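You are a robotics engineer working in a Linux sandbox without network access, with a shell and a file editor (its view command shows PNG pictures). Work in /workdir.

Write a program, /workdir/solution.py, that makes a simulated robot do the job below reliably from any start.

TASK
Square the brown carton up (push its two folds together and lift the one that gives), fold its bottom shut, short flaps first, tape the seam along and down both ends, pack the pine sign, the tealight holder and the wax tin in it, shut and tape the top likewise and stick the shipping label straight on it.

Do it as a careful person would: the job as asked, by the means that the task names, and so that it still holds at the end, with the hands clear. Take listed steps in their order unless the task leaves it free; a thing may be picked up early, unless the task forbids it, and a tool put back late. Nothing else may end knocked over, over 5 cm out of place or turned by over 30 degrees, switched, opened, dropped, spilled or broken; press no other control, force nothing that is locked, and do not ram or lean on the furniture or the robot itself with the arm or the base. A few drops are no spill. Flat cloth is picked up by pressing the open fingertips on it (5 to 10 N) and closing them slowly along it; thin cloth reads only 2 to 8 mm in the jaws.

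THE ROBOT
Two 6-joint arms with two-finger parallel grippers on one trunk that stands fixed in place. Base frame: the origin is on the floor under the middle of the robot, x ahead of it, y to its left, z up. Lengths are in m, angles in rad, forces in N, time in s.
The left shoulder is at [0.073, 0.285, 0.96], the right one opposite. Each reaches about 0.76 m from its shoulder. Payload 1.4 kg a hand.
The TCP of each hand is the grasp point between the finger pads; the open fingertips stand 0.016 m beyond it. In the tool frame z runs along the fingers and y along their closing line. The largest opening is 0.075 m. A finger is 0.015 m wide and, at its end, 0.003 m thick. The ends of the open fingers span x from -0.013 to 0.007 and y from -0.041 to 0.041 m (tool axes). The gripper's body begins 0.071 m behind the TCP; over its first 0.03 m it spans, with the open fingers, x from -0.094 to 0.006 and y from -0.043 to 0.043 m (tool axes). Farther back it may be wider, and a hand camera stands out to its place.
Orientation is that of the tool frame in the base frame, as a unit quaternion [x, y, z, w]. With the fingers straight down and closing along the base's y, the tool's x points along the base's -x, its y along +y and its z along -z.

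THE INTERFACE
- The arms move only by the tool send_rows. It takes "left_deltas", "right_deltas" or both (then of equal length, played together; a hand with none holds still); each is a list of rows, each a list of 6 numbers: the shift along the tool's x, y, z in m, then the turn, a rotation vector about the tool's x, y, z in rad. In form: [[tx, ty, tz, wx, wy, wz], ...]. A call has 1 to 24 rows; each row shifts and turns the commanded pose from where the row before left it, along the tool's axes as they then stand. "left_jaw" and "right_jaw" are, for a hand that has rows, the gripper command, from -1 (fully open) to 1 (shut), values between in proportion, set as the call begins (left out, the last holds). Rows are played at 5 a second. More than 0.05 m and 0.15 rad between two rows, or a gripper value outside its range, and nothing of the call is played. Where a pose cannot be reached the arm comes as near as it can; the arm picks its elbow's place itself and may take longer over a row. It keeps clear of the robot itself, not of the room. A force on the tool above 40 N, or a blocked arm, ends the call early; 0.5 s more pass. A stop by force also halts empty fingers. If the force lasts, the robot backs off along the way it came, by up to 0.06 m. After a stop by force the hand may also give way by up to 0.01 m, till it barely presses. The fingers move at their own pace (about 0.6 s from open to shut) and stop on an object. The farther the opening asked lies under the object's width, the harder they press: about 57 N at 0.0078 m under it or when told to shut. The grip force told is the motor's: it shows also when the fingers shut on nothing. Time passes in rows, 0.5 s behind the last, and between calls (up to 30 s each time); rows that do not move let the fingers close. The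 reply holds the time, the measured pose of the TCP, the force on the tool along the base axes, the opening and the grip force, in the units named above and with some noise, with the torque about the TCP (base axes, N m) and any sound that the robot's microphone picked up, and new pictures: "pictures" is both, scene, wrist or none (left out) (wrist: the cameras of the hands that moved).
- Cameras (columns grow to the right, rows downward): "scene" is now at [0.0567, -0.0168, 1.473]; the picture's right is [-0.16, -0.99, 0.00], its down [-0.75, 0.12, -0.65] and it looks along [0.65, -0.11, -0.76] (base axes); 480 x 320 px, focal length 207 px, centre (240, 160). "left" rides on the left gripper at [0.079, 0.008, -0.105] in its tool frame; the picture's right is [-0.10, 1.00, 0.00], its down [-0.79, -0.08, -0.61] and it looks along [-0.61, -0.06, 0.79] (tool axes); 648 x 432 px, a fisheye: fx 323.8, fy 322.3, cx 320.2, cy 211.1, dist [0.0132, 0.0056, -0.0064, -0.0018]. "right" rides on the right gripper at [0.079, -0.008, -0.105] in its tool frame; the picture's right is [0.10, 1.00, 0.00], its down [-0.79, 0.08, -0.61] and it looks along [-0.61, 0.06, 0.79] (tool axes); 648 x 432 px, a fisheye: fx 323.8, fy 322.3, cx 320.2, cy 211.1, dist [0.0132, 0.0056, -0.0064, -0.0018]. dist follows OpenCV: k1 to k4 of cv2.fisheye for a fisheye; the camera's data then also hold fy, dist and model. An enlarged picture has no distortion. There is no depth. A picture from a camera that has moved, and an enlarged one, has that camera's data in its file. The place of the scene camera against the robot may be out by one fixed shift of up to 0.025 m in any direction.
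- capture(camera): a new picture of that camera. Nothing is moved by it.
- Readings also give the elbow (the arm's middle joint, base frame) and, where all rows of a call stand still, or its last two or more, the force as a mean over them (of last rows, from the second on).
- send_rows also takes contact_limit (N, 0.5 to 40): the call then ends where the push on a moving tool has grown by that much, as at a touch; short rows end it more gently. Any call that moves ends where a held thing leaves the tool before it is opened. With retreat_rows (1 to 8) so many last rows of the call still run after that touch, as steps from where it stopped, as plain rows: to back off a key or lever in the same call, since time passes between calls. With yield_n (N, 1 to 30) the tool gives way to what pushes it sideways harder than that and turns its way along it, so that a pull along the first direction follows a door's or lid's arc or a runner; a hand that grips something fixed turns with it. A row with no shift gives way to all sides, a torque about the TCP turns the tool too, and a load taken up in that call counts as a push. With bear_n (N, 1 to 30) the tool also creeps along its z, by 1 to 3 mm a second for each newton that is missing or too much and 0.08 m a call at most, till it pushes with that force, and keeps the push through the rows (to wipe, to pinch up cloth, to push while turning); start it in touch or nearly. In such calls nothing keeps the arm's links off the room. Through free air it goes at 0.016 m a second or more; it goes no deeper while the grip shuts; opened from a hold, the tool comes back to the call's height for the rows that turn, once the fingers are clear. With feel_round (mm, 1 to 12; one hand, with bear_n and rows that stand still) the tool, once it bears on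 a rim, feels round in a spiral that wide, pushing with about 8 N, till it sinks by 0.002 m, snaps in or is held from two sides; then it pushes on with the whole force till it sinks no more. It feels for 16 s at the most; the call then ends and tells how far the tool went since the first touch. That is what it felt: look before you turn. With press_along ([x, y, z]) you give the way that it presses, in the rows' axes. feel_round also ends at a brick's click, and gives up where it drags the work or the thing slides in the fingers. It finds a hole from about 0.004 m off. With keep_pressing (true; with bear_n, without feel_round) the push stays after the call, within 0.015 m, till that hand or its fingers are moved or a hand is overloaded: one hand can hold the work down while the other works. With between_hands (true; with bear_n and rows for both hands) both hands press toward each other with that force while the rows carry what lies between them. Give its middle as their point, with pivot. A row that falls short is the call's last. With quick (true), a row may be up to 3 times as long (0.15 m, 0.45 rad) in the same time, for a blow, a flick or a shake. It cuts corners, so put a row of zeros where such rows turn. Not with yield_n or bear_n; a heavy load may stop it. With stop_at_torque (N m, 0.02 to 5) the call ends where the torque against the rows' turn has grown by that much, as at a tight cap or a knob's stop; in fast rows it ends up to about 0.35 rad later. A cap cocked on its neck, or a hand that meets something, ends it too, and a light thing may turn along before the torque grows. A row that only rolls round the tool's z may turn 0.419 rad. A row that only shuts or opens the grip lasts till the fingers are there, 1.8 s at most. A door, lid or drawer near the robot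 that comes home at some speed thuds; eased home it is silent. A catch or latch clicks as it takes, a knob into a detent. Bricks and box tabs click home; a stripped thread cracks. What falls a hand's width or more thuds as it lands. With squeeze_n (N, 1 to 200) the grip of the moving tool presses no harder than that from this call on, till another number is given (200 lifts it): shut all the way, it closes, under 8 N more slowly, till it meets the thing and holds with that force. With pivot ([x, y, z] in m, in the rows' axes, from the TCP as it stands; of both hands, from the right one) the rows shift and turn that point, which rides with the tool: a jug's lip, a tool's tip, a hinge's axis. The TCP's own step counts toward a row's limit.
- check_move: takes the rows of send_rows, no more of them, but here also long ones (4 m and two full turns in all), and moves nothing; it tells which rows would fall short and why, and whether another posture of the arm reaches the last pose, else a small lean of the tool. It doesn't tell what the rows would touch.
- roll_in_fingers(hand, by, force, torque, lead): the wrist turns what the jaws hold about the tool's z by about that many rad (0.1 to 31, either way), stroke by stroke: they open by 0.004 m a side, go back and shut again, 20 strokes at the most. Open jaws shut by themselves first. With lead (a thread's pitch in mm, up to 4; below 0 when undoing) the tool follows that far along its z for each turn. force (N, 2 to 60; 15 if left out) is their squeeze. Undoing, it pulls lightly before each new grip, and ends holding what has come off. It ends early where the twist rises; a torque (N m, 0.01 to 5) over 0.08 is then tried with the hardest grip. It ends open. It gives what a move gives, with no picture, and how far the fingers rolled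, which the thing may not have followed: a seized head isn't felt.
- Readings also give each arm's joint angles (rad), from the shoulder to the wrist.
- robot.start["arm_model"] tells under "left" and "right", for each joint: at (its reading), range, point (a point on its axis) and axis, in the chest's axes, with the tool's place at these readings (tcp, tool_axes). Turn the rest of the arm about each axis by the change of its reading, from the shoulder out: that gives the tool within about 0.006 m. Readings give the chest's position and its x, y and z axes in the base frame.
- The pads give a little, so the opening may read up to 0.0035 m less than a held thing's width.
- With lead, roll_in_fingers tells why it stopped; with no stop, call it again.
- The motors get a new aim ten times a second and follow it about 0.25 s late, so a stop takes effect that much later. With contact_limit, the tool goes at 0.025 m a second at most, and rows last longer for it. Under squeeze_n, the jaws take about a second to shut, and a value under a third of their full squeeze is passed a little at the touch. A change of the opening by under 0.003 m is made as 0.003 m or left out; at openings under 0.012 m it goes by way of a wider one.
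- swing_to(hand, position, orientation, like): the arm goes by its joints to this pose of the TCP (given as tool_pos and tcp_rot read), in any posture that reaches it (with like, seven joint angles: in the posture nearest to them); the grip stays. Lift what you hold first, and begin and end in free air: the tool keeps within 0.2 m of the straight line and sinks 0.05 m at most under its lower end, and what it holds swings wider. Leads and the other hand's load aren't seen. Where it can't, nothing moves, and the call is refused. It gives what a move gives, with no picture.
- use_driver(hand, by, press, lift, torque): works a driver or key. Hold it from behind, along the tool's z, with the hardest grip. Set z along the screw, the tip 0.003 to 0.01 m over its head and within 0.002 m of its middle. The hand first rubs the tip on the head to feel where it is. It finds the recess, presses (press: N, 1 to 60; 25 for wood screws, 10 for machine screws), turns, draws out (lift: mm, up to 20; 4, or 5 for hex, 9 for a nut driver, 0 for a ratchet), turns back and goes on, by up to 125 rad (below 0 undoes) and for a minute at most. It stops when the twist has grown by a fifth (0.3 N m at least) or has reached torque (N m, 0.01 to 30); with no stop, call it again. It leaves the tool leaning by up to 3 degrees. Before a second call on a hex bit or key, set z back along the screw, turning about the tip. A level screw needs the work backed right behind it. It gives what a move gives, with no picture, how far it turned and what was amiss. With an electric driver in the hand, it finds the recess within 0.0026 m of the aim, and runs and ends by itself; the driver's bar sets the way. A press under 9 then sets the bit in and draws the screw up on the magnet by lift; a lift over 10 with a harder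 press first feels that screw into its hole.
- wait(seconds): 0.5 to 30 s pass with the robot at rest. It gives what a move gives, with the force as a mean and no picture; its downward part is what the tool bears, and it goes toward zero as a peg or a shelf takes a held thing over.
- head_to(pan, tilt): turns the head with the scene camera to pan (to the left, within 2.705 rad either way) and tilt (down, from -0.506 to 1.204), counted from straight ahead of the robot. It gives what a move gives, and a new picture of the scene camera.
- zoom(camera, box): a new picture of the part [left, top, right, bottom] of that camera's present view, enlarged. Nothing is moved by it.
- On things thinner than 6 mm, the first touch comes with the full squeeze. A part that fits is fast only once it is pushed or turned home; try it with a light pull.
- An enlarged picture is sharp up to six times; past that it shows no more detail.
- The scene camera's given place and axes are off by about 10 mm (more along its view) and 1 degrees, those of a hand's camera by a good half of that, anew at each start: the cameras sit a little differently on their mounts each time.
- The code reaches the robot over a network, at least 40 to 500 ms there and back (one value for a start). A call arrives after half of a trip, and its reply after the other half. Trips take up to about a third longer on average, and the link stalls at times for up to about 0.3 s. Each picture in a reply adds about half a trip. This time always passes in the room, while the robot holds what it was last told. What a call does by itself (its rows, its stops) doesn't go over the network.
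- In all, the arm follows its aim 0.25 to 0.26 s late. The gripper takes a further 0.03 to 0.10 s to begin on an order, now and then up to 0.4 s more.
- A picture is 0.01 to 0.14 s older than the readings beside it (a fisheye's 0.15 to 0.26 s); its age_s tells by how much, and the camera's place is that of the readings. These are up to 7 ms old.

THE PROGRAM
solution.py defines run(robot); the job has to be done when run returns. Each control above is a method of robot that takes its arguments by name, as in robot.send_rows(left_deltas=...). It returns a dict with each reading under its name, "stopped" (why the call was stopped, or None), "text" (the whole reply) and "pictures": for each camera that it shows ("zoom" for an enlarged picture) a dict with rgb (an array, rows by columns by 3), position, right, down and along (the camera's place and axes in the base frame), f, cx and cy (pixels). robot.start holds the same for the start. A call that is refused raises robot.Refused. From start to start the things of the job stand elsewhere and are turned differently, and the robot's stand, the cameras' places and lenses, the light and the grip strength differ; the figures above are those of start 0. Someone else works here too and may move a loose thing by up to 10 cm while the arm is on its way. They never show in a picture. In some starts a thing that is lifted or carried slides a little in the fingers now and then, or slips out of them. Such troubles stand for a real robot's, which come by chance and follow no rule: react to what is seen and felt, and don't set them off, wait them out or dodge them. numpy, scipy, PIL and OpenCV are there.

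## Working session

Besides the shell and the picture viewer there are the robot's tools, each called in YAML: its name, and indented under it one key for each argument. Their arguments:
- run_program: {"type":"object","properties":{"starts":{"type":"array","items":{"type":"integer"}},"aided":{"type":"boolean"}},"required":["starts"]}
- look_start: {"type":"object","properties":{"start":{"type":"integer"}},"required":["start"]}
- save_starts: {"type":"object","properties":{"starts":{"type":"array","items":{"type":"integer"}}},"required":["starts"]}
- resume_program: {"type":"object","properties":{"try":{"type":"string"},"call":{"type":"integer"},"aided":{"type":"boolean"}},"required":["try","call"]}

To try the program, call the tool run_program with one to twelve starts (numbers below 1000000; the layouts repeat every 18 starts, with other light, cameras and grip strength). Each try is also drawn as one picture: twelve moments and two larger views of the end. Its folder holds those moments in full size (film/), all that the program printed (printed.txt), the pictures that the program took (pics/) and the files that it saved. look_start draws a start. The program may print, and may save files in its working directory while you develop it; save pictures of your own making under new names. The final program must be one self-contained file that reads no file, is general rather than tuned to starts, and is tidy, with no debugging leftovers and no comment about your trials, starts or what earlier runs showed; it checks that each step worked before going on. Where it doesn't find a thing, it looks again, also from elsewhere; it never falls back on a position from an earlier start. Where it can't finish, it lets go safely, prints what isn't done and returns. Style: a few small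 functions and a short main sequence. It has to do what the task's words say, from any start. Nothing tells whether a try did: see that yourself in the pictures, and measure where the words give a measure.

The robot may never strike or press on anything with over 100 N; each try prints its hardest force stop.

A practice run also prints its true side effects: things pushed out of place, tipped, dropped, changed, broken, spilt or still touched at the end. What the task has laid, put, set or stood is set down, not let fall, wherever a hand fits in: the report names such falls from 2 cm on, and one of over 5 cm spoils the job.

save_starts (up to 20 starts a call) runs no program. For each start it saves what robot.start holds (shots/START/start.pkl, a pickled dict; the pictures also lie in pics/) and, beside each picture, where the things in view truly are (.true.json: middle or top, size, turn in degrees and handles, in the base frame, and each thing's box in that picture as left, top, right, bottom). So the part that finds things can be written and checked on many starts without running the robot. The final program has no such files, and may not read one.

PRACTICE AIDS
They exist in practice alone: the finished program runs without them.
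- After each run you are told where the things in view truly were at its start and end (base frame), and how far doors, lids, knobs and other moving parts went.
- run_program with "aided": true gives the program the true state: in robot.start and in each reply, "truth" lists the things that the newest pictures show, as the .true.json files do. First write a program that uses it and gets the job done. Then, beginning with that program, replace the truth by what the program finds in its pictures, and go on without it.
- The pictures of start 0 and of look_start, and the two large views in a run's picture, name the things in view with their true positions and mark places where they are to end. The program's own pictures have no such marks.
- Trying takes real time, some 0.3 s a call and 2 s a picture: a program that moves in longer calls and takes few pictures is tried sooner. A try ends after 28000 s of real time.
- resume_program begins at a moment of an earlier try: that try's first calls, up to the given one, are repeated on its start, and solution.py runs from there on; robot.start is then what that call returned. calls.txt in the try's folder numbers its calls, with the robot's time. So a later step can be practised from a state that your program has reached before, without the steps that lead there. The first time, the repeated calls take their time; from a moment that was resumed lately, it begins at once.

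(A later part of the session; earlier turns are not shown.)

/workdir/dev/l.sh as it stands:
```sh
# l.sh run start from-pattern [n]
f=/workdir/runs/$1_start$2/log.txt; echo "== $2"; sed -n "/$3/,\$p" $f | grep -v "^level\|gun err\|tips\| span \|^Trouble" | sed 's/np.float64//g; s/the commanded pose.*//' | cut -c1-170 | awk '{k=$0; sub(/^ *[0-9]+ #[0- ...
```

run_program:
  starts: [336,337,338,339,340,341,342,344,346,348,349,352]
  aided: true

```text
start 336: the program ran to its end; ended at 1367 s after 704 calls; force stops 0; side effects: none; picture: runs/240_start336/film.png
truly, at the start (base frame, m): pine sign middle [0.435, -0.473, 0.764], turned 84.0 degrees; brown carton inside top [0.381, -0.048, 0.818], turned -86.0 degrees; tealight holder middle [0.56, -0.44, 0.775], turned 78.0 degrees; wax tin middle [0.548, -0.537, 0.769], turned 82.0 degrees; shipping label middle [0.562, 0.39, 0.83], turned -100.0 degrees; brown carton back bottom flap middle [0.347, -0.2, 0.751], turned to 0.0 degrees (shut 90.0, open 0.0); brown carton left bottom flap middle [0.338, -0.02, 0.748], turned to 0.0 degrees (shut 90.0, open 0.0); brown carton front bottom flap middle [0.337, -0.051, 0.742], turned to 0.0 degrees (shut 90.0, open 0.0); brown carton back wall middle [0.436, -0.194, 0.751], turned to 178.0 degrees (shut 90.0, open 0.0); brown carton left wall middle [0.423, -0.014, 0.748], turned to 2.0 degrees (shut 90.0, open 0.0); brown carton back top flap middle [0.524, -0.188, 0.751], turned to 0.0 degrees (shut 90.0, open 0.0); brown carton left top flap middle [0.508, -0.008, 0.748], turned to 0.0 degrees (shut 90.0, open 0.0); brown carton front top flap middle [0.514, -0.038, 0.742], turned to 0.0 degrees (shut 90.0, open 0.0); red work board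 middle [0.504, -0.483, 0.747], turned 82.0 degrees; red tape gun middle [0.468, 0.264, 0.784], turned -10.0 degrees; carton leaflet middle [0.685, -0.089, 0.873], turned -87.0 degrees
truly, at the end (base frame, m): brown carton middle [0.454, 0.021, 0.792], turned -99.0 degrees; shipping label middle [0.349, 0.031, 0.845], turned 170.0 degrees; red work board middle [0.504, -0.483, 0.747], turned 82.0 degrees; black work board middle [0.486, 0.33, 0.747], turned -100.0 degrees; red tape gun middle [0.472, 0.266, 0.784], turned -10.0 degrees; label feeder middle [0.588, 0.385, 0.792], turned -100.0 degrees; brown carton left wall middle [0.395, 0.139, 0.792], turned to 90.6 degrees (shut 90.0, open 0.0)
truly, parts that move: brown carton back bottom flap turns from 90 (shut) to 0 (open) degrees: 0 at the start, -8.3 to 90.5 on the way, 90 at the end; brown carton left bottom flap turns from 90 (shut) to 0 (open) degrees: 0 at the start, -44.8 to 172 on the way, 89.7 at the end; brown carton front bottom flap turns from 90 (shut) to 0 (open) degrees: 0 at the start, -1.5 to 90.6 on the way, 90.1 at the end; brown carton back wall turns from 90 (shut) to 0 (open) degrees: 178 at the start, 45 to 178 on the way, 89.4 at the end; brown carton left wall turns from 90 (shut) to 0 (open) degrees: 2 at the start, 2 to 135 on the way, 90.6 at the end; brown carton back top flap turns from 90 (shut) to 0 (open) degrees: 0 at the start, 0 to 90.8 on the way, 90.4 at the end; brown carton left top flap turns from 90 (shut) to 0 (open) degrees: 0 at the start, -69.7 to 172 on the way, 94.7 at the end; brown carton front top flap turns from 90 (shut) to 0 (open) degrees: 0 at the start, -1.9 to 90.7 on the way, 90.7 at the end
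DONE to step 16 #703

start 337: the program ran to its end; ended at 1217 s after 660 calls; force stops 0; side effects: none; picture: runs/240_start337/film.png
truly, at the start (base frame, m): pine sign middle [0.571, -0.465, 0.764], turned -73.0 degrees; brown carton inside top [0.408, 0.0, 0.818], turned -80.0 degrees; tealight holder middle [0.469, -0.545, 0.775], turned -79.0 degrees; wax tin middle [0.443, -0.451, 0.769], turned -75.0 degrees; shipping label middle [0.629, 0.382, 0.83], turned -92.0 degrees; brown carton left bottom flap middle [0.363, 0.023, 0.748], turned to 0.0 degrees (shut 90.0, open 0.0); brown carton front bottom flap middle [0.365, -0.008, 0.742], turned to 0.0 degrees (shut 90.0, open 0.0); brown carton left wall middle [0.447, 0.037, 0.748], turned to 2.0 degrees (shut 90.0, open 0.0); brown carton back bottom flap middle [0.391, -0.155, 0.751], turned to 0.0 degrees (shut 90.0, open 0.0); brown carton right bottom flap middle [0.4, -0.184, 0.744], turned to -0.0 degrees (shut 90.0, open 0.0); brown carton back wall middle [0.478, -0.14, 0.751], turned to 178.0 degrees (shut 90.0, open 0.0); brown carton left top flap middle [0.531, 0.052, 0.748], turned to 0.0 degrees (shut 90.0, open 0.0); brown carton front top flap middle [0.54, 0.023, 0.742], turned to 0.0 degrees (shut 90.0, open 0.0); red work board middle [0.504, -0.484, 0.747], turned -75.0 degrees; brown carton back top flap middle [0.566, -0.125, 0.751], turned to 0.0 degrees (shut 90.0, open 0.0); red tape gun middle [0.553, 0.245, 0.784], turned -2.0 degrees
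truly, at the end (base frame, m): brown carton middle [0.475, 0.021, 0.792], turned -98.0 degrees; shipping label middle [0.374, 0.033, 0.845], turned 172.0 degrees; red work board middle [0.504, -0.484, 0.747], turned -75.0 degrees; brown carton left wall middle [0.414, 0.14, 0.792], turned to 91.9 degrees (shut 90.0, open 0.0)
truly, parts that move: brown carton left bottom flap turns from 90 (shut) to 0 (open) degrees: 0 at the start, -45.3 to 172 on the way, 89.7 at the end; brown carton front bottom flap turns from 90 (shut) to 0 (open) degrees: 0 at the start, -1.3 to 90.6 on the way, 90 at the end; brown carton left wall turns from 90 (shut) to 0 (open) degrees: 2 at the start, 2 to 135 on the way, 91.9 at the end; brown carton back bottom flap turns from 90 (shut) to 0 (open) degrees: 0 at the start, -11.5 to 90.4 on the way, 90 at the end; brown carton right bottom flap turns from 90 (shut) to 0 (open) degrees: -0 at the start, -43.6 to 172 on the way, 89.7 at the end; brown carton back wall turns from 90 (shut) to 0 (open) degrees: 178 at the start, 45 to 178 on the way, 88.1 at the end; brown carton left top flap turns from 90 (shut) to 0 (open) degrees: 0 at the start, -70.3 to 172 on the way, 91.9 at the end; brown carton front top flap turns from 90 (shut) to 0 (open) degrees: 0 at the start, -3.2 to 90.4 on the way, 90.4 at the end
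DONE to step 16 #659

start 338: the program ran to its end; ended at 1318 s after 697 calls; force stops 0; side effects: none; picture: runs/240_start338/film.png
truly, at the start (base frame, m): pine sign middle [0.267, -0.421, 0.764], turned 57.0 degrees; brown carton inside top [0.285, -0.005, 0.818], turned -90.0 degrees; tealight holder middle [0.394, -0.45, 0.775], turned 51.0 degrees; wax tin middle [0.337, -0.53, 0.769], turned 55.0 degrees; shipping label middle [0.405, 0.357, 0.83], turned -90.0 degrees; brown carton left bottom flap middle [0.245, 0.025, 0.748], turned to 0.0 degrees (shut 90.0, open 0.0); brown carton left wall middle [0.33, 0.025, 0.748], turned to 2.0 degrees (shut 90.0, open 0.0); brown carton front bottom flap middle [0.241, -0.005, 0.742], turned to 0.0 degrees (shut 90.0, open 0.0); red work board middle [0.324, -0.462, 0.747], turned 55.0 degrees; brown carton left top flap middle [0.415, 0.025, 0.748], turned to 0.0 degrees (shut 90.0, open 0.0); brown carton front top flap middle [0.419, -0.005, 0.742], turned to 0.0 degrees (shut 90.0, open 0.0); brown carton back bottom flap middle [0.241, -0.155, 0.751], turned to 0.0 degrees (shut 90.0, open 0.0); brown carton back wall middle [0.33, -0.155, 0.751], turned to 178.0 degrees (shut 90.0, open 0.0); brown carton right bottom flap middle [0.245, -0.185, 0.744], turned to -0.0 degrees (shut 90.0, open 0.0); red tape gun middle [0.334, 0.217, 0.784], turned 0.0 degrees; brown carton right wall middle [0.33, -0.185, 0.744], turned to 2.0 degrees (shut 90.0, open 0.0)
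truly, at the end (base frame, m): brown carton middle [0.417, -0.058, 0.792], turned -123.0 degrees; shipping label middle [0.329, -0.003, 0.845], turned 146.0 degrees; red work board middle [0.324, -0.462, 0.747], turned 55.0 degrees; label feeder middle [0.431, 0.357, 0.792], turned -90.0 degrees; black work board middle [0.34, 0.285, 0.747], turned -90.0 degrees; red tape gun middle [0.332, 0.218, 0.784], turned 2.0 degrees; brown carton right wall middle [0.295, -0.102, 0.792], turned to 92.1 degrees (shut 90.0, open 0.0)
truly, parts that move: brown carton left bottom flap turns from 90 (shut) to 0 (open) degrees: 0 at the start, -44.1 to 172 on the way, 89.7 at the end; brown carton left wall turns from 90 (shut) to 0 (open) degrees: 2 at the start, 2 to 135 on the way, 92.1 at the end; brown carton front bottom flap turns from 90 (shut) to 0 (open) degrees: 0 at the start, 0 to 90.5 on the way, 90 at the end; brown carton left top flap turns from 90 (shut) to 0 (open) degrees: 0 at the start, -69.7 to 172 on the way, 98.6 at the end; brown carton front top flap turns from 90 (shut) to 0 (open) degrees: 0 at the start, -2.4 to 90.6 on the way, 90.6 at the end; brown carton back bottom flap turns from 90 (shut) to 0 (open) degrees: 0 at the start, -6.3 to 90.5 on the way, 90 at the end; brown carton back wall turns from 90 (shut) to 0 (open) degrees: 178 at the start, 45 to 178 on the way, 87.9 at the end; brown carton right bottom flap turns from 90 (shut) to 0 (open) degrees: -0 at the start, -44.2 to 172 on the way, 89.7 at the end
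#395 T pack>pick_good>play>play: the arm was stopped: stopped in row 4 (right hand): the held thing left the tool; the commanded pose is now th
#421 T pack>stow_good>approach>travel>play>play: the arm was stopped: stopped in row 1 (right hand): the held thing left the tool; the commanded pose is now th
DONE to step 16 #696

start 339: the program ran to its end; ended at 1205 s after 649 calls; force stops 0; side effects: none; picture: runs/240_start339/film.png
truly, at the start (base frame, m): pine sign middle [0.345, -0.432, 0.764], turned 2.0 degrees; brown carton inside top [0.26, -0.012, 0.818], turned -92.0 degrees; tealight holder middle [0.395, -0.552, 0.775], turned -4.0 degrees; wax tin middle [0.297, -0.551, 0.769], turned 0.0 degrees; shipping label middle [0.42, 0.341, 0.83], turned -89.0 degrees; brown carton left wall middle [0.306, 0.016, 0.748], turned to 2.0 degrees (shut 90.0, open 0.0); brown carton left bottom flap middle [0.221, 0.019, 0.748], turned to 0.0 degrees (shut 90.0, open 0.0); brown carton front bottom flap middle [0.216, -0.011, 0.742], turned to 0.0 degrees (shut 90.0, open 0.0); brown carton left top flap middle [0.391, 0.013, 0.748], turned to 0.0 degrees (shut 90.0, open 0.0); brown carton right bottom flap middle [0.213, -0.191, 0.744], turned to -0.0 degrees (shut 90.0, open 0.0); brown carton back wall middle [0.299, -0.164, 0.751], turned to 178.0 degrees (shut 90.0, open 0.0); brown carton front top flap middle [0.394, -0.017, 0.742], turned to 0.0 degrees (shut 90.0, open 0.0); brown carton back bottom flap middle [0.211, -0.16, 0.751], turned to 0.0 degrees (shut 90.0, open 0.0); brown carton back top flap middle [0.388, -0.167, 0.751], turned to 0.0 degrees (shut 90.0, open 0.0); red tape gun middle [0.351, 0.2, 0.784],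 turned 1.0 degrees; red work board middle [0.345, -0.502, 0.747], turned 0.0 degrees
truly, at the end (base frame, m): brown carton middle [0.406, -0.062, 0.792], turned -123.0 degrees; shipping label middle [0.319, -0.007, 0.845], turned 147.0 degrees; red work board middle [0.345, -0.502, 0.747], turned 0.0 degrees; label feeder middle [0.45, 0.342, 0.792], turned -89.0 degrees; black work board middle [0.36, 0.268, 0.747], turned -89.0 degrees; red tape gun middle [0.352, 0.199, 0.784], turned 2.0 degrees; brown carton right wall middle [0.285, -0.108, 0.792], turned to 92.3 degrees (shut 90.0, open 0.0)
truly, parts that move: brown carton left wall turns from 90 (shut) to 0 (open) degrees: 2 at the start, 2 to 135 on the way, 92.3 at the end; brown carton left bottom flap turns from 90 (shut) to 0 (open) degrees: 0 at the start, -45.2 to 172 on the way, 89.7 at the end; brown carton front bottom flap turns from 90 (shut) to 0 (open) degrees: 0 at the start, 0 to 90.5 on the way, 90 at the end; brown carton left top flap turns from 90 (shut) to 0 (open) degrees: 0 at the start, -70.2 to 172 on the way, 92.2 at the end; brown carton right bottom flap turns from 90 (shut) to 0 (open) degrees: -0 at the start, -43.8 to 172 on the way, 89.7 at the end; brown carton back wall turns from 90 (shut) to 0 (open) degrees: 178 at the start, 45 to 178 on the way, 87.7 at the end; brown carton front top flap turns from 90 (shut) to 0 (open) degrees: 0 at the start, -2.3 to 90.5 on the way, 90.5 at the end; brown carton back bottom flap turns from 90 (shut) to 0 (open) degrees: 0 at the start, -10.8 to 90.4 on the way, 90 at the end
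DONE to step 16 #648

start 340: the program ran to its end; ended at 1406 s after 717 calls; force stops 0; side effects: none; picture: runs/240_start340/film.png
truly, at the start (base frame, m): brown carton middle [0.287, 0.085, 0.742], turned -77.0 degrees; pine sign middle [0.4, -0.382, 0.764], turned 99.0 degrees; brown carton inside top [0.244, 0.075, 0.818], turned -77.0 degrees; tealight holder middle [0.512, -0.317, 0.775], turned 93.0 degrees; wax tin middle [0.525, -0.415, 0.769], turned 97.0 degrees; shipping label middle [0.441, 0.447, 0.83], turned -85.0 degrees; brown carton left wall middle [0.28, 0.115, 0.748], turned to 2.0 degrees (shut 90.0, open 0.0); brown carton left top flap middle [0.363, 0.134, 0.748], turned to 0.0 degrees (shut 90.0, open 0.0); brown carton front top flap middle [0.374, 0.106, 0.742], turned to 0.0 degrees (shut 90.0, open 0.0); brown carton left bottom flap middle [0.197, 0.095, 0.748], turned to 0.0 degrees (shut 90.0, open 0.0); brown carton back wall middle [0.322, -0.06, 0.751], turned to 178.0 degrees (shut 90.0, open 0.0); brown carton front bottom flap middle [0.201, 0.065, 0.742], turned to 0.0 degrees (shut 90.0, open 0.0); brown carton right bottom flap middle [0.246, -0.109, 0.744], turned to -0.0 degrees (shut 90.0, open 0.0); brown carton back bottom flap middle [0.235, -0.081, 0.751], turned to 0.0 degrees (shut 90.0, open 0.0); brown carton back top flap middle [0.408, -0.04, 0.751], turned to 0.0 degrees (shut 90.0, open 0.0); red tape gun middle [0.382, 0.302, 0.784], turned 5.0 degrees
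truly, at the end (base frame, m): brown carton middle [0.404, -0.008, 0.792], turned -120.0 degrees; shipping label middle [0.303, 0.041, 0.845], turned 149.0 degrees; black work board middle [0.383, 0.37, 0.747], turned -85.0 degrees; red tape gun middle [0.383, 0.301, 0.784], turned 7.0 degrees; red work board middle [0.469, -0.373, 0.747], turned 97.0 degrees
truly, parts that move: brown carton left wall turns from 90 (shut) to 0 (open) degrees: 2 at the start, 2 to 135 on the way, 91.5 at the end; brown carton left top flap turns from 90 (shut) to 0 (open) degrees: 0 at the start, -70.2 to 172 on the way, 97.8 at the end; brown carton front top flap turns from 90 (shut) to 0 (open) degrees: 0 at the start, -2 to 90.7 on the way, 90.7 at the end; brown carton left bottom flap turns from 90 (shut) to 0 (open) degrees: 0 at the start, -44.3 to 172 on the way, 89.7 at the end; brown carton back wall turns from 90 (shut) to 0 (open) degrees: 178 at the start, 45 to 178 on the way, 88.5 at the end; brown carton front bottom flap turns from 90 (shut) to 0 (open) degrees: 0 at the start, -1.5 to 90.4 on the way, 90 at the end; brown carton right bottom flap turns from 90 (shut) to 0 (open) degrees: -0 at the start, -43.7 to 155.1 on the way, 89.7 at the end; brown carton back bottom flap turns from 90 (shut) to 0 (open) degrees: 0 at the start, -5.7 to 90.5 on the way, 90 at the end
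#181 T turn_to>stand_up: the flap is not between the fingers
DONE to step 16 #716

start 341: the program ran to its end; ended at 1448 s after 663 calls; force stops 0; side effects: none; picture: runs/240_start341/film.png
truly, at the start (base frame, m): pine sign middle [0.493, -0.445, 0.764], turned -91.0 degrees; brown carton inside top [0.297, 0.006, 0.818], turned -79.0 degrees; tealight holder middle [0.371, -0.49, 0.775], turned -97.0 degrees; wax tin middle [0.376, -0.392, 0.769], turned -93.0 degrees; shipping label middle [0.464, 0.365, 0.83], turned -91.0 degrees; brown carton left bottom flap middle [0.252, 0.028, 0.748], turned to 0.0 degrees (shut 90.0, open 0.0); brown carton left wall middle [0.335, 0.045, 0.748], turned to 2.0 degrees (shut 90.0, open 0.0); brown carton front bottom flap middle [0.254, -0.002, 0.742], turned to 0.0 degrees (shut 90.0, open 0.0); brown carton left top flap middle [0.418, 0.061, 0.748], turned to 0.0 degrees (shut 90.0, open 0.0); brown carton back bottom flap middle [0.283, -0.149, 0.751], turned to 0.0 degrees (shut 90.0, open 0.0); brown carton front top flap middle [0.428, 0.032, 0.742], turned to 0.0 degrees (shut 90.0, open 0.0); brown carton back wall middle [0.37, -0.132, 0.751], turned to 178.0 degrees (shut 90.0, open 0.0); red tape gun middle [0.39, 0.226, 0.784], turned -1.0 degrees; brown carton back top flap middle [0.457, -0.115, 0.751], turned to 0.0 degrees (shut 90.0, open 0.0); red work board middle [0.424, -0.442, 0.747], turned -93.0 degrees; black work board middle [0.398, 0.294, 0.747], turned -91.0 degrees
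truly, at the end (base frame, m): brown carton middle [0.458, -0.01, 0.792], turned -99.0 degrees; shipping label middle [0.351, 0.003, 0.845], turned 171.0 degrees; red work board middle [0.424, -0.442, 0.747], turned -93.0 degrees; black work board middle [0.398, 0.294, 0.747], turned -91.0 degrees; label feeder middle [0.491, 0.364, 0.792], turned -91.0 degrees; red tape gun middle [0.394, 0.228, 0.784], turned 0.0 degrees
truly, parts that move: brown carton left bottom flap turns from 90 (shut) to 0 (open) degrees: 0 at the start, -44.4 to 172 on the way, 89.7 at the end; brown carton left wall turns from 90 (shut) to 0 (open) degrees: 2 at the start, 2 to 135 on the way, 91.9 at the end; brown carton front bottom flap turns from 90 (shut) to 0 (open) degrees: 0 at the start, 0 to 90.5 on the way, 90.1 at the end; brown carton left top flap turns from 90 (shut) to 0 (open) degrees: 0 at the start, -69.8 to 171.9 on the way, 92.9 at the end; brown carton back bottom flap turns from 90 (shut) to 0 (open) degrees: 0 at the start, -9.1 to 90.5 on the way, 90 at the end; brown carton front top flap turns from 90 (shut) to 0 (open) degrees: 0 at the start, -2.3 to 90.6 on the way, 90.6 at the end; brown carton back wall turns from 90 (shut) to 0 (open) degrees: 178 at the start, 45 to 178 on the way, 88.1 at the end; brown carton back top flap turns from 90 (shut) to 0 (open) degrees: 0 at the start, 0 to 90.5 on the way, 90.2 at the end
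DONE to step 16 #662

start 342: the program ran to its end; ended at 1633 s after 719 calls; force stops 2, the hardest at 40 N; side effects: order label is still touched; picture: runs/240_start342/film.png
truly, at the start (base frame, m): pine sign middle [0.583, -0.487, 0.764], turned -94.0 degrees; brown carton inside top [0.386, -0.092, 0.818], turned -93.0 degrees; tealight holder middle [0.458, -0.525, 0.775], turned -100.0 degrees; wax tin middle [0.468, -0.427, 0.769], turned -96.0 degrees; shipping label middle [0.627, 0.351, 0.83], turned -87.0 degrees; brown carton left bottom flap middle [0.347, -0.06, 0.748], turned to 0.0 degrees (shut 90.0, open 0.0); brown carton front bottom flap middle [0.341, -0.089, 0.742], turned to 0.0 degrees (shut 90.0, open 0.0); brown carton left wall middle [0.432, -0.064, 0.748], turned to 2.0 degrees (shut 90.0, open 0.0); brown carton back bottom flap middle [0.334, -0.239, 0.751], turned to 0.0 degrees (shut 90.0, open 0.0); brown carton left top flap middle [0.516, -0.068, 0.748], turned to 0.0 degrees (shut 90.0, open 0.0); brown carton right bottom flap middle [0.337, -0.269, 0.744], turned to -0.0 degrees (shut 90.0, open 0.0); brown carton front top flap middle [0.519, -0.098, 0.742], turned to 0.0 degrees (shut 90.0, open 0.0); brown carton back wall middle [0.423, -0.243, 0.751], turned to 178.0 degrees (shut 90.0, open 0.0); red work board middle [0.513, -0.48, 0.747], turned -96.0 degrees; brown carton back top flap middle [0.512, -0.248, 0.751], turned to 0.0 degrees (shut 90.0, open 0.0); red tape gun middle [0.562, 0.209, 0.784], turned 3.0 degrees
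truly, at the end (base frame, m): brown carton middle [0.465, -0.012, 0.792], turned -98.0 degrees; shipping label middle [0.631, 0.351, 0.842], turned -87.0 degrees; label feeder middle [0.654, 0.352, 0.792], turned -87.0 degrees; black work board middle [0.566, 0.276, 0.747], turned -87.0 degrees; red tape gun middle [0.565, 0.209, 0.784], turned 4.0 degrees; brown carton left wall middle [0.404, 0.106, 0.792], turned to 91.0 degrees (shut 90.0, open 0.0); brown carton left top flap middle [0.398, 0.068, 0.836], turned to 94.6 degrees (shut 90.0, open 0.0); red work board middle [0.513, -0.48, 0.747], turned -96.0 degrees; brown carton front top flap middle [0.427, -0.007, 0.843], turned to 90.4 degrees (shut 90.0, open 0.0); brown carton back top flap middle [0.351, 0.007, 0.843], turned to 90.5 degrees (shut 90.0, open 0.0); brown carton back wall middle [0.313, 0.012, 0.792], turned to 89.0 degrees (shut 90.0, open 0.0)
truly, parts that move: brown carton left bottom flap turns from 90 (shut) to 0 (open) degrees: 0 at the start, -43.8 to 172 on the way, 89.7 at the end; brown carton front bottom flap turns from 90 (shut) to 0 (open) degrees: 0 at the start, -1.5 to 90.7 on the way, 90 at the end; brown carton left wall turns from 90 (shut) to 0 (open) degrees: 2 at the start, 2 to 135 on the way, 91 at the end; brown carton back bottom flap turns from 90 (shut) to 0 (open) degrees: 0 at the start, -14.7 to 90.5 on the way, 90 at the end; brown carton left top flap turns from 90 (shut) to 0 (open) degrees: 0 at the start, -69 to 172 on the way, 94.6 at the end; brown carton right bottom flap turns from 90 (shut) to 0 (open) degrees: -0 at the start, -44.2 to 172 on the way, 89.7 at the end; brown carton front top flap turns from 90 (shut) to 0 (open) degrees: 0 at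 the start, -2 to 90.7 on the way, 90.4 at the end; brown carton back wall turns from 90 (shut) to 0 (open) degrees: 178 at the start, 45 to 178 on the way, 89 at the end
#150 T square_up>push_folds>push>play>play: the arm was stopped: stopped in row 7 (right hand): the force on the tool passed its limit at 40 N (the readin
#672 T put_label>peel_label: more than the label is between the fingers
#695 T put_label>peel_label: more than the label is between the fingers
#717 T put_label>peel_label>play>play: the arm was stopped: stopped in row 2 (left hand): the force on the tool passed its limit at 40 N (the reading
FAILED step 15 #718

start 344: the program ran to its end; ended at 1221 s after 655 calls; force stops 0; side effects: none; picture: runs/240_start344/film.png
truly, at the start (base frame, m): brown carton middle [0.426, -0.121, 0.742], turned -82.0 degrees; pine sign middle [0.388, -0.5, 0.764], turned 94.0 degrees; brown carton inside top [0.382, -0.127, 0.818], turned -82.0 degrees; tealight holder middle [0.507, -0.446, 0.775], turned 88.0 degrees; wax tin middle [0.509, -0.544, 0.769], turned 92.0 degrees; shipping label middle [0.559, 0.344, 0.83], turned -91.0 degrees; brown carton left bottom flap middle [0.338, -0.103, 0.748], turned to 0.0 degrees (shut 90.0, open 0.0); brown carton front bottom flap middle [0.338, -0.133, 0.742], turned to 0.0 degrees (shut 90.0, open 0.0); brown carton left wall middle [0.422, -0.091, 0.748], turned to 2.0 degrees (shut 90.0, open 0.0); brown carton left top flap middle [0.506, -0.079, 0.748], turned to 0.0 degrees (shut 90.0, open 0.0); red work board middle [0.458, -0.498, 0.747], turned 92.0 degrees; red tape gun middle [0.485, 0.205, 0.784], turned -1.0 degrees; brown carton right bottom flap middle [0.367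, -0.311, 0.744], turned to -0.0 degrees (shut 90.0, open 0.0); brown carton back bottom flap middle [0.359, -0.282, 0.751], turned to 0.0 degrees (shut 90.0, open 0.0); black work board middle [0.493, 0.273, 0.747], turned -91.0 degrees; brown carton back wall middle [0.447, -0.269, 0.751], turned to 178.0 degrees (shut 90.0, open 0.0)
truly, at the end (base frame, m): brown carton middle [0.461, -0.033, 0.792], turned -99.0 degrees; shipping label middle [0.357, -0.028, 0.845], turned 170.0 degrees; red work board middle [0.458, -0.498, 0.747], turned 92.0 degrees; black work board middle [0.493, 0.273, 0.747], turned -91.0 degrees; brown carton right wall middle [0.368, -0.126, 0.792], turned to 90.8 degrees (shut 90.0, open 0.0); label feeder middle [0.585, 0.344, 0.792], turned -91.0 degrees
truly, parts that move: brown carton left bottom flap turns from 90 (shut) to 0 (open) degrees: 0 at the start, -44 to 153.5 on the way, 89.7 at the end; brown carton front bottom flap turns from 90 (shut) to 0 (open) degrees: 0 at the start, -1.6 to 90.6 on the way, 90 at the end; brown carton left wall turns from 90 (shut) to 0 (open) degrees: 2 at the start, 2 to 135 on the way, 90.8 at the end; brown carton left top flap turns from 90 (shut) to 0 (open) degrees: 0 at the start, -69.4 to 172 on the way, 94.1 at the end; brown carton right bottom flap turns from 90 (shut) to 0 (open) degrees: -0 at the start, -43.5 to 172 on the way, 89.7 at the end; brown carton back bottom flap turns from 90 (shut) to 0 (open) degrees: 0 at the start, -9.8 to 90.5 on the way, 90 at the end; brown carton back wall turns from 90 (shut) to 0 (open) degrees: 178 at the start, 45 to 178 on the way, 89.2 at the end; brown carton back top flap turns from 90 (shut) to 0 (open) degrees: 0 at the start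, -0.5 to 90.8 on the way, 90.3 at the end
DONE to step 16 #654

start 346: the program ran to its end; ended at 1413 s after 729 calls; force stops 0; side effects: none; picture: runs/240_start346/film.png
truly, at the start (base frame, m): pine sign middle [0.517, -0.491, 0.764], turned -33.0 degrees; brown carton inside top [0.453, -0.12, 0.818], turned -94.0 degrees; tealight holder middle [0.49, -0.618, 0.775], turned -39.0 degrees; wax tin middle [0.409, -0.562, 0.769], turned -35.0 degrees; shipping label middle [0.588, 0.34, 0.83], turned -95.0 degrees; brown carton left bottom flap middle [0.415, -0.087, 0.748], turned to 0.0 degrees (shut 90.0, open 0.0); brown carton front bottom flap middle [0.409, -0.117, 0.742], turned to 0.0 degrees (shut 90.0, open 0.0); brown carton left wall middle [0.499, -0.093, 0.748], turned to 2.0 degrees (shut 90.0, open 0.0); red tape gun middle [0.504, 0.207, 0.784], turned -5.0 degrees; red work board middle [0.477, -0.548, 0.747], turned -35.0 degrees; brown carton back bottom flap middle [0.399, -0.266, 0.751], turned to 0.0 degrees (shut 90.0, open 0.0); brown carton left top flap middle [0.584, -0.099, 0.748], turned to 0.0 degrees (shut 90.0, open 0.0); brown carton right bottom flap middle [0.4, -0.297, 0.744], turned to -0.0 degrees (shut 90.0, open 0.0); black work board middle [0.516, 0.274, 0.747], turned -95.0 degrees; brown carton back wall middle [0.487, -0.272, 0.751], turned to 178.0 degrees (shut 90.0, open 0.0)
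truly, at the end (base frame, m): brown carton middle [0.511, -0.019, 0.792], turned -99.0 degrees; shipping label middle [0.41, -0.024, 0.845], turned 171.0 degrees; red work board middle [0.477, -0.548, 0.747], turned -35.0 degrees; black work board middle [0.517, 0.274, 0.747], turned -95.0 degrees
truly, parts that move: brown carton left bottom flap turns from 90 (shut) to 0 (open) degrees: 0 at the start, -43.9 to 168.4 on the way, 89.7 at the end; brown carton front bottom flap turns from 90 (shut) to 0 (open) degrees: 0 at the start, -0.6 to 90.4 on the way, 90 at the end; brown carton left wall turns from 90 (shut) to 0 (open) degrees: 2 at the start, 2 to 135 on the way, 87.6 at the end; brown carton back bottom flap turns from 90 (shut) to 0 (open) degrees: 0 at the start, -10.4 to 90.4 on the way, 90.1 at the end; brown carton left top flap turns from 90 (shut) to 0 (open) degrees: 0 at the start, -68.8 to 172 on the way, 92.8 at the end; brown carton right bottom flap turns from 90 (shut) to 0 (open) degrees: -0 at the start, -44.4 to 172 on the way, 89.7 at the end; brown carton back wall turns from 90 (shut) to 0 (open) degrees: 178 at the start, 45 to 178 on the way, 92.4 at the end; brown carton front top flap turns from 90 (shut) to 0 (open) degrees: 0 at the start, -2.1 to 90.4 on the way, 90.4 at the end
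DONE to step 16 #728

start 348: the program ran to its end; ended at 1403 s after 777 calls; force stops 0; side effects: none; picture: runs/240_start348/film.png
truly, at the start (base frame, m): pine sign middle [0.512, -0.523, 0.764], turned -168.0 degrees; brown carton inside top [0.466, 0.028, 0.818], turned -107.0 degrees; tealight holder middle [0.442, -0.414, 0.775], turned -174.0 degrees; wax tin middle [0.538, -0.396, 0.769], turned -170.0 degrees; shipping label middle [0.646, 0.452, 0.83], turned -87.0 degrees; brown carton back bottom flap middle [0.38, -0.102, 0.751], turned to 0.0 degrees (shut 90.0, open 0.0); brown carton back wall middle [0.464, -0.128, 0.751], turned to 178.0 degrees (shut 90.0, open 0.0); brown carton front bottom flap middle [0.424, 0.041, 0.742], turned to 0.0 degrees (shut 90.0, open 0.0); brown carton left bottom flap middle [0.437, 0.069, 0.748], turned to 0.0 degrees (shut 90.0, open 0.0); brown carton back top flap middle [0.549, -0.155, 0.751], turned to 0.0 degrees (shut 90.0, open 0.0); brown carton left wall middle [0.518, 0.044, 0.748], turned to 2.0 degrees (shut 90.0, open 0.0); red work board middle [0.5, -0.454, 0.747], turned -170.0 degrees; brown carton front top flap middle [0.594, -0.011, 0.742], turned to 0.0 degrees (shut 90.0, open 0.0); brown carton left top flap middle [0.599, 0.019, 0.748], turned to 0.0 degrees (shut 90.0, open 0.0)
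truly, at the end (base frame, m): brown carton middle [0.475, 0.017, 0.792], turned -99.0 degrees; shipping label middle [0.363, 0.029, 0.845], turned 171.0 degrees; red work board middle [0.5, -0.454, 0.747], turned -170.0 degrees; black work board middle [0.585, 0.377, 0.747], turned -87.0 degrees
truly, parts that move: brown carton back bottom flap turns from 90 (shut) to 0 (open) degrees: 0 at the start, -11.8 to 90.7 on the way, 90 at the end; brown carton back wall turns from 90 (shut) to 0 (open) degrees: 178 at the start, 45 to 178 on the way, 89.9 at the end; brown carton front bottom flap turns from 90 (shut) to 0 (open) degrees: 0 at the start, 0 to 90.7 on the way, 90.1 at the end; brown carton left bottom flap turns from 90 (shut) to 0 (open) degrees: 0 at the start, -43.9 to 172 on the way, 89.7 at the end; brown carton back top flap turns from 90 (shut) to 0 (open) degrees: 0 at the start, -7.5 to 90.6 on the way, 90.2 at the end; brown carton left wall turns from 90 (shut) to 0 (open) degrees: 2 at the start, 2 to 135 on the way, 90.1 at the end; brown carton front top flap turns from 90 (shut) to 0 (open) degrees: 0 at the start, -3.3 to 90.6 on the way, 90.6 at the end; brown carton left top flap turns from 90 (shut) to 0 (open) degrees: 0 at the start, -69.8 to 172 on the way, 93.5 at the end
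#688 T put_label>peel_label: more than the label is between the fingers
#711 T put_label>peel_label: more than the label is between the fingers
DONE to step 16 #776

start 349: the program ran to its end; ended at 1268 s after 669 calls; force stops 0; side effects: none; picture: runs/240_start349/film.png
truly, at the start (base frame, m): pine sign middle [0.495, -0.566, 0.764], turned 175.0 degrees; brown carton inside top [0.409, -0.025, 0.818], turned -86.0 degrees; tealight holder middle [0.461, -0.44, 0.775], turned 169.0 degrees; wax tin middle [0.558, -0.453, 0.769], turned 173.0 degrees; shipping label middle [0.563, 0.333, 0.83], turned -93.0 degrees; brown carton left bottom flap middle [0.367, 0.003, 0.748], turned to 0.0 degrees (shut 90.0, open 0.0); brown carton front bottom flap middle [0.365, -0.028, 0.742], turned to 0.0 degrees (shut 90.0, open 0.0); brown carton left wall middle [0.452, 0.008, 0.748], turned to 2.0 degrees (shut 90.0, open 0.0); brown carton back bottom flap middle [0.375, -0.177, 0.751], turned to 0.0 degrees (shut 90.0, open 0.0); red tape gun middle [0.484, 0.197, 0.784], turned -3.0 degrees; brown carton left top flap middle [0.537, 0.014, 0.748], turned to 0.0 degrees (shut 90.0, open 0.0); brown carton right bottom flap middle [0.381, -0.207, 0.744], turned to -0.0 degrees (shut 90.0, open 0.0); brown carton front top flap middle [0.543, -0.016, 0.742], turned to 0.0 degrees (shut 90.0, open 0.0); brown carton back wall middle [0.464, -0.171, 0.751], turned to 178.0 degrees (shut 90.0, open 0.0); red work board middle [0.504, -0.496, 0.747], turned 173.0 degrees; black work board middle [0.494, 0.264, 0.747], turned -93.0 degrees
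truly, at the end (base frame, m): brown carton middle [0.476, -0.03, 0.792], turned -97.0 degrees; shipping label middle [0.367, -0.014, 0.845], turned 171.0 degrees; red work board middle [0.504, -0.496, 0.747], turned 173.0 degrees; black work board middle [0.494, 0.264, 0.747], turned -93.0 degrees; label feeder middle [0.589, 0.331, 0.792], turned -93.0 degrees
truly, parts that move: brown carton left bottom flap turns from 90 (shut) to 0 (open) degrees: 0 at the start, -44.6 to 170.1 on the way, 89.7 at the end; brown carton front bottom flap turns from 90 (shut) to 0 (open) degrees: 0 at the start, -0.2 to 90.4 on the way, 90 at the end; brown carton left wall turns from 90 (shut) to 0 (open) degrees: 2 at the start, 2 to 135 on the way, 91.2 at the end; brown carton back bottom flap turns from 90 (shut) to 0 (open) degrees: 0 at the start, -11.3 to 90.4 on the way, 90 at the end; brown carton left top flap turns from 90 (shut) to 0 (open) degrees: 0 at the start, -68.8 to 172 on the way, 92.7 at the end; brown carton right bottom flap turns from 90 (shut) to 0 (open) degrees: -0 at the start, -44.1 to 170.3 on the way, 89.7 at the end; brown carton front top flap turns from 90 (shut) to 0 (open) degrees: 0 at the start, -3.3 to 90.6 on the way, 90.5 at the end; brown carton back wall turns from 90 (shut) to 0 (open) degrees: 178 at the start, 45 to 178 on the way, 88.8 at the end
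#378 T pack>pick_good>play>play: the arm was stopped: stopped in row 4 (right hand): the held thing left the tool; the commanded pose is now th
DONE to step 16 #668

start 352: the program ran to its end; ended at 1330 s after 667 calls; force stops 0; side effects: none; picture: runs/240_start352/film.png
truly, at the start (base frame, m): pine sign middle [0.325, -0.37, 0.764], turned 123.0 degrees; brown carton inside top [0.357, 0.189, 0.818], turned -96.0 degrees; tealight holder middle [0.402, -0.265, 0.775], turned 117.0 degrees; wax tin middle [0.452, -0.349, 0.769], turned 121.0 degrees; shipping label middle [0.493, 0.548, 0.83], turned -93.0 degrees; brown carton left bottom flap middle [0.32, 0.223, 0.748], turned to 0.0 degrees (shut 90.0, open 0.0); brown carton left wall middle [0.405, 0.214, 0.748], turned to 2.0 degrees (shut 90.0, open 0.0); brown carton front bottom flap middle [0.313, 0.194, 0.742], turned to 0.0 degrees (shut 90.0, open 0.0); red tape gun middle [0.415, 0.412, 0.784], turned -3.0 degrees; brown carton left top flap middle [0.489, 0.205, 0.748], turned to 0.0 degrees (shut 90.0, open 0.0); brown carton front top flap middle [0.49, 0.175, 0.742], turned to 0.0 degrees (shut 90.0, open 0.0); brown carton back bottom flap middle [0.297, 0.044, 0.751], turned to 0.0 degrees (shut 90.0, open 0.0); brown carton back wall middle [0.386, 0.035, 0.751], turned to 178.0 degrees (shut 90.0, open 0.0); black work board middle [0.425, 0.479, 0.747], turned -93.0 degrees; brown carton back top flap middle [0.474, 0.026, 0.751], turned to 0.0 degrees (shut 90.0, open 0.0); carton leaflet middle [0.643, 0.097, 0.873], turned -90.0 degrees
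truly, at the end (base frame, m): brown carton middle [0.46, 0.018, 0.792], turned -100.0 degrees; shipping label middle [0.357, 0.028, 0.845], turned 170.0 degrees; red tape gun middle [0.401, 0.401, 0.784], turned -1.0 degrees; black work board middle [0.425, 0.479, 0.747], turned -93.0 degrees; red work board middle [0.385, -0.334, 0.747], turned 121.0 degrees; brown carton left wall middle [0.403, 0.137, 0.792], turned to 90.5 degrees (shut 90.0, open 0.0)
truly, parts that move: brown carton left bottom flap turns from 90 (shut) to 0 (open) degrees: 0 at the start, -44 to 172 on the way, 89.7 at the end; brown carton left wall turns from 90 (shut) to 0 (open) degrees: 2 at the start, 2 to 135 on the way, 90.5 at the end; brown carton front bottom flap turns from 90 (shut) to 0 (open) degrees: 0 at the start, -1.3 to 90.7 on the way, 90 at the end; brown carton left top flap turns from 90 (shut) to 0 (open) degrees: 0 at the start, -69.5 to 168.6 on the way, 93.7 at the end; brown carton front top flap turns from 90 (shut) to 0 (open) degrees: 0 at the start, -2.2 to 90.6 on the way, 90.6 at the end; brown carton back bottom flap turns from 90 (shut) to 0 (open) degrees: 0 at the start, -7.9 to 90.7 on the way, 90 at the end; brown carton back wall turns from 90 (shut) to 0 (open) degrees: 178 at the start, 45 to 178 on the way, 89.5 at the end; brown carton back top flap turns from 90 (shut) to 0 (open) degrees: 0 at the start, -0.2 to 90.7 on the way, 90.3 at the end
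DONE to step 16 #666
```

```bash
cd /workdir && sed -n 1,75p src/j_label.py; sh dev/l.sh 240 342 "STEP 15" 40; sh dev/l.sh 240 348 "STEP 15" 30; grep -h gauge runs/240_start34{2,8}/log.txt
```

```text
# ---------------------------------------------------------------- the label

BITE = 0.021


def label_pinch(point, way, pitch):
    """The jaws one above the other at the label's end; way is level and runs along the label."""
    return Pose(point, frame(cos(pitch) * way - sin(pitch) * UP, np.cross(way, UP)))


def label_place(box, side):
    """On one of the long flaps, beside the seam."""
    return box.top + 0.03 * side * box.across


def laying(box, side, angle, lift=0.0):
    """The left hand, with the label's free end at its place and the label rising from there by angle."""
    end = label_place(box, side) - LABEL[0] / 2 * box.along
    return label_pinch(end + (LABEL[0] - BITE) * (cos(angle) * box.along + sin(angle) * UP) + lift * UP, -box.along, 35)


def laying_side(arms, box):
    """The flap on which the left hand can lay the label, and the room that it has there."""
    def room(side):
        return min(0.015, arms.room(['carton'], 0.012, left=[laying(box, side, *how) for how in ((42, 0.035), (25, 0), (8, 0))]))

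    side, = best(room, (-1, 1))
    return side, room(side)


def peel_label(arms, eyes):
    """Pinch the end that hangs over the feeder, and peel the label off backward and up."""
    def pinch(label, ahead=0.0, up=0.0):
        return label_pinch(label.middle + label.axes @ [depth + ahead - LABEL[0] / 2, 0, up], label.axes[:, 0], pitch)

    arms.arm['left'].take()
    pushed_in = (eyes.label().middle - eyes.fed_label.middle) @ eyes.fed_label.axes[:, 0]
    depth = np.clip(0.017 - pushed_in, 0.002, 0.013) if pushed_in < 0.03 else 0.013
    pitch = np.interp(eyes.label().middle[0], [0.41, 0.48], [48, 36])
    label = approach(arms, eyes.label, lambda label: dict(left=pinch(label).back(0.05)), opening=0.04)
    arms.move(step=0.008, rest=1, left=pinch(label).back(0.025))
    arms.trim('left')
    arms.move(step=0.006, rest=2, left=pinch(label))
    for _ in range(4):
        if norm(arms.lag('left') @ label.axes[:, ::2]) < 0.0035:
            break
        arms.trim('left', 0.7 * label.axes[:, 0], 0.7 * UP)
        arms.move(rest=2, left=pinch(label))
    for opening, ahead, up in ((0.013, 0, 0), (0.0065, 0.002, 0.005), (0, 0.007, 0.013)):
        arms.move(rest=3, opening=opening, left=pinch(label, ahead, up))  # DEV log(arms, 'pinched %s gap %s' % (fmt(1000 * arms.lag('left')), arms.gap('left')))
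    if arms.gap('left') > 0.001:
        arms.grip(left=0.03)
        raise Trouble('more than the label is between the fingers')
    arms.move(step=0.008, left=pinch(label, -0.022, 0.04))
    arms.move(step=0.015, left=pinch(label, -0.04, 0.15))
    arms.arm['left'].take([(k * 0.025, -0.025, 0.07, 0.035) for k in (-1, 1)])


def lay_label(arms, eyes, side):
    """Line the hanging label up with the carton, touch down with its free end and lay it down from there."""
    held = box = approach(arms, eyes.carton_place, lambda box: dict(left=laying(box, side, 42, 0.04)))
    for _ in range(4):
        arms.move(step=0.01, rest=3, left=laying(held, side, 42, 0.025))
        end, yaw = eyes.held_label(*arms.reading('left'))
        off, askew = label_place(box, side) - LABEL[0] / 2 * box.along - end, wrap(box.yaw - 90 - yaw)  # DEV log(arms, 'off %s askew %.1f' % (off, askew))
        if norm(off[:2]) < 0.006 and abs(askew) < 1.5:
            break
        turned = held._replace(yaw=held.yaw + askew)
        held = turned._replace(foot=held.foot + (off + laying(held, side, 90).point - laying(turned, side, 90).point) * [1, 1, 0])
    arms.arm['left'].take()
    arms.move(step=0.006, rest=1, left=laying(held, side, 42, 0.022 + off[2]))
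    held = held._replace(foot=held.foot + box.along * (box.along @ (box.foot - held.foot)))
    arms.move(step=0.006, rest=2, left=[laying(held, side, angle) for angle in (30, 18, 8)])
== 342
1504 #647 STEP 15 laying the label on
label [0.625 0.356 2.972]
1504 #650 > shift
{'left': (44, 70, -90), 'right': (50, 85, 90)} [0.012, 0.012]
1516 #654 BOX 3 (0.397 -0.004) y-35 a90[90 90 90 90] TRUE 3 (0.398 -0.008) y-35 a91[90 90 95 99]
1529 #660 BOX 3 (0.388 0.004) y-8 a90[90 90 90 90] TRUE 3 (0.389 0.000) y-8 a91[90 90 95 99]
1535 #661 > peel_label
label [0.625 0.356 2.816]
label [0.625 0.356 2.665]
label [0.625 0.356 2.578]
label [0.625 0.356 2.288]
1549 #669 pinched (0 -1 1) gap 0.0129
1551 #670 pinched (3 -1 6) gap 0.0078
1552 #671 pinched (8 -1 12) gap 0.007
#672 T put_label>peel_label: more than the label is between the fingers
1555 #673 > let_go
label [0.625 0.356 2.795]
1566 #684 > peel_label
label [0.625 0.356 2.923]
label [0.625 0.356 2.856]
label [0.625 0.356 2.871]
label [0.625 0.356 3.422]
1587 #692 pinched (1 -1 1) gap 0.0129
1589 #693 pinched (4 0 7) gap 0.0078
1591 #694 pinched (9 0 14) gap 0.0074
#695 T put_label>peel_label: more than the label is between the fingers
1593 #696 > let_go
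label [0.626 0.356 3.281]
1604 #707 > peel_label
label [0.626 0.356 3.066]
label [0.626 0.356 2.924]
label [0.626 0.356 2.85 ]
label [0.626 0.356 2.695]
1626 #715 pinched (-3 -2 -3) gap 0.0133
1627 #716 pinched (-3 -2 0) gap 0.007
#717 T put_label>peel_label>play>play: the arm was stopped: stopped in row 2 (left hand): the force on the tool passed its limit at 40 N (the reading
FAILED step 15 #718
== 348
1231 #664 STEP 15 laying the label on
label [0.647 0.456 2.679]
1231 #667 > shift
{'left': (44, 70, -90), 'right': (50, 85, 90)} [0.012, 0.012]
1247 #676 BOX 3 (0.397 0.031) y-9 a90[90 90 90 90]
1251 #677 > peel_label
label [0.647 0.456 2.67 ]
label [0.647 0.456 2.672]
label [0.647 0.456 2.761]
label [0.647 0.456 2.808]
1261 #685 pinched (1 1 1) gap 0.013
1263 #686 pinched (3 1 5) gap 0.0073
1264 #687 pinched (8 1 10) gap 0.0068
#688 T put_label>peel_label: more than the label is between the fingers
1266 #689 > let_go
label [0.647 0.456 2.342]
1275 #700 > peel_label
label [0.647 0.456 2.651]
label [0.647 0.456 2.705]
label [0.647 0.456 2.902]
label [0.647 0.456 2.351]
1288 #708 pinched (1 0 3) gap 0.013
1289 #709 pinched (4 0 6) gap 0.0078
1291 #710 pinched (9 0 11) gap 0.007
#711 T put_label>peel_label: more than the label is between the fingers
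1292 #712 > let_go
label [0.647 0.456 2.705]
1301 #723 > peel_label
label [0.647 0.456 2.45 ]
label [0.647 0.456 2.645]
gauge 22 0.89 [[0.4, -0.6, -0.3, -1.6, -1.7, -1.8], [0.3, -0.2, -0.4, -0.8, 1.8, 0.3]] [[-8.0, 0.0, 4.0], [-1.0, -15.0, 10.0]]
gauge 24 0.82 [[-0.4, -0.3, -0.8, 3.0, 1.8, 1.4], [0.4, -0.6, 0.3, 1.6, 0.3, 1.3]] [[9.0, 14.0, 3.0], [12.0, 12.0, 7.0]]
```

```bash
cd /workdir && for f in runs/240_start*/log.txt runs/227_start*/log.txt; do s=$(echo $f | sed 's/.*start\([0-9]*\).*/\1/'); echo "$((s%18)) $(grep -h pinched $f | sed 's/.*pinched //; s/gap 0\./g/' | tr '\n' ' ') $(grep -h '^held label' $f | head -1 | cut -c12-70)"; done | sort -n | cut -c1-200; sed -n 76,125p src/j_label.py
```

```text
0 (-3 -4 -2) g0129 (-2 -4 2) g0057 (-3 -4 0) g0004  [  0.358   0.028 -97.414   0.946  -0.381  33.837  18.492] {
0 (0 -1 1) g0129 (3 -1 6) g0078 (8 -1 12) g007 (1 -1 1) g0129 (4 0 7) g0078 (9 0 14) g0074 (-3 -2 -3) g0133 (-3 -2 0) g007  
1 (-2 0 -3) g0129 (0 0 1) g007 (-7 -3 -13) g0003  [  0.353   0.051 -97.852   0.947   0.333  36.519  16.26 ] {
2  
2 (-1 0 -1) g0129 (3 0 6) g0063 (-5 -2 -9) g0001  [  0.345   0.009 -99.282   0.944  -0.543  34.223  18.354] {
3 (1 -2 2) g013 (4 -2 6) g0077 (9 -2 12) g007 (-1 0 0) g013 (1 1 4) g0072 (0 0 -1) g0002  [  0.351   0.057 -96.961   0.947   0.373  36.287  13.626] {
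4 (-3 -1 -1) g0127 (0 -1 2) g007 (-3 -2 -10) g0003  [  0.4     0.005 -97.078   0.946   0.311  35.781  17.009] {
4 (-3 -1 -2) g0127 (-1 -1 2) g0064 (-4 -1 -7) g0003  [  0.396   0.001 -98.864   0.943  -0.355  35.577  16.732] {
5 (-2 -2 -3) g0129 (-3 -3 -2) g0059 (-4 -4 -4) g0003  [  0.341   0.06  -98.301   0.945   0.519  35.321  16.612] {
6  
6 (1 1 1) g013 (3 1 5) g0073 (8 1 10) g0068 (1 0 3) g013 (4 0 6) g0078 (9 0 11) g007 (-2 -2 -3) g0133 (0 -1 1) g0065 (-2 -2 -2) g0003  [  0.367   0.062 -98.127   0.945   0.292  36.011  14.322] {
7 (-2 -1 -1) g0129 (-1 0 1) g006 (-2 -1 0) g0003  [  0.381   0.016 -97.558   0.945  -0.804  35.649  15.057] {
7 (-4 -1 -3) g0127 (-2 -1 1) g0058 (-3 1 -3) g0002  [   0.376   -0.007 -100.155    0.945   -0.645   33.034   19
8 (-1 -1 0) g0129 (1 -1 1) g0071 (-2 0 -6) g0003  [  0.343   0.056 -98.583   0.945   0.935  36.314  15.214] {
9 (-1 -1 -2) g0128 (-1 -1 2) g0058 (-1 -1 -3) g0  [   0.373    0.046 -119.654    0.946   -0.889   34.863   17
10 (0 -1 1) g0129 (3 -1 6) g0072 (-6 -5 -12) g0004  [  0.346   0.059 -99.846   0.946  -1.234  35.208  15.539] {
10 (0 -2 1) g0129 (2 -2 4) g0057 (2 -2 0) g0  [  0.357   0.066 -96.828   0.944   1.102  38.255  15.39 ] {
11 (-2 -2 -3) g0127 (0 -2 2) g0063 (-5 -3 -8) g0001  [   0.358    0.057 -118.899    0.947    0.367   35.774   17
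12 (-2 -1 0) g0128 (0 -1 2) g007 (-3 -1 -8) g0003  [  0.344   0.062 -98.354   0.944   0.431  36.834  13.403] {
13 (-1 -1 -1) g0127 (-4 -2 -3) g006 (-4 -2 -5) g0003  [  0.367   0.062 -98.814   0.946   0.403  34.49   16.204] {
14 (-3 -6 -1) g014 (-3 -5 -7) g007 (-4 -6 -7) g0002  [   0.336    0.032 -122.668    0.946   -1.333   34.842   16
15 (-2 -2 -2) g0144 (-5 -2 -6) g007 (-6 -1 -9) g0003  [   0.32     0.023 -123.994    0.947    1.159   35.208   18
16 (0 0 2) g0129 (-2 -1 -1) g0061 (-7 -2 -6) g0001  [   0.319    0.059 -118.179    0.946    0.301   34.3     17
17 (0 -1 2) g0128 (-2 -2 0) g0062 (-4 -2 -4) g0002  [  0.352   0.038 -97.591   0.946  -0.383  36.435  14.895] {


def release_label(arms, box, side):
    """Hold the label down with the right fingers while the left ones let go."""
    def finger(*how):
        return on_seam('right', box, -0.035, 0.03 * side, *how)

    pinch = arms.aim('left')
    arms.travel(right=finger(0, 0.025), opening=0)
    arms.move(step=0.008, rest=1, right=[finger(), finger(8)])
    arms.grip(left=0.012)
    arms.move(step=0.006, left=[pinch.moved(0.03 * box.along + 0.003 * UP), pinch.moved(0.06 * box.along + 0.03 * UP)])
    arms.move(step=0.012, right=[finger(), finger(0, 0.03)])


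def put_label(arms, eyes):
    """Turn the carton so that the label can be laid, and bring the label from its feeder, unless it is in the hand already."""
    if eyes.label_waits():
        if laying_side(arms, eyes.carton())[1] < 0.012:
            slide(arms, eyes, eyes.site, -8)
            arms.park()
        peel_label(arms, eyes)
    eyes.label_side = laying_side(arms, eyes.box)[0]
    lay_label(arms, eyes, eyes.label_side)
    release_label(arms, eyes.box, eyes.label_side)


def rub_label(arms, eyes):
    """Stroke the label on while the left hand holds the carton, and see that it is straight."""
    def finger(along, *how):
        return on_seam('right', box, along, 0.03 * eyes.label_side, *how)

    def holder(*how):
        return on_seam('left', box, 0.085, -0.02 * eyes.label_side, *how)

    box = eyes.carton()
    arms.travel(left=holder(0, 0.03), right=finger(-0.04, 0, 0.03), opening=0)
    arms.move(step=0.008, rest=1, left=[holder(), holder(13)])
    for opening in (0, 0.048, 0.024):
        arms.move(opening=opening, right=finger(-0.04, 0, 0.02))
        box = eyes.carton()
        arms.reach(right=finger(0.05, 0, 0.014))
        arms.move(step=0.008, rest=1, right=[finger(0.05), finger(0.05, 7)])
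        arms.move(step=0.015, rest=1, right=finger(-0.058, 7))
        arms.move(step=0.012, right=[finger(-0.055), finger(-0.05, 0, 0.02)])
    arms.withdraw(*SIDE)
    arms.park()
    expect(abs(eyes.stuck_label(label_place(eyes.carton(), eyes.label_side))) < 8, 'the label is not straight')
```

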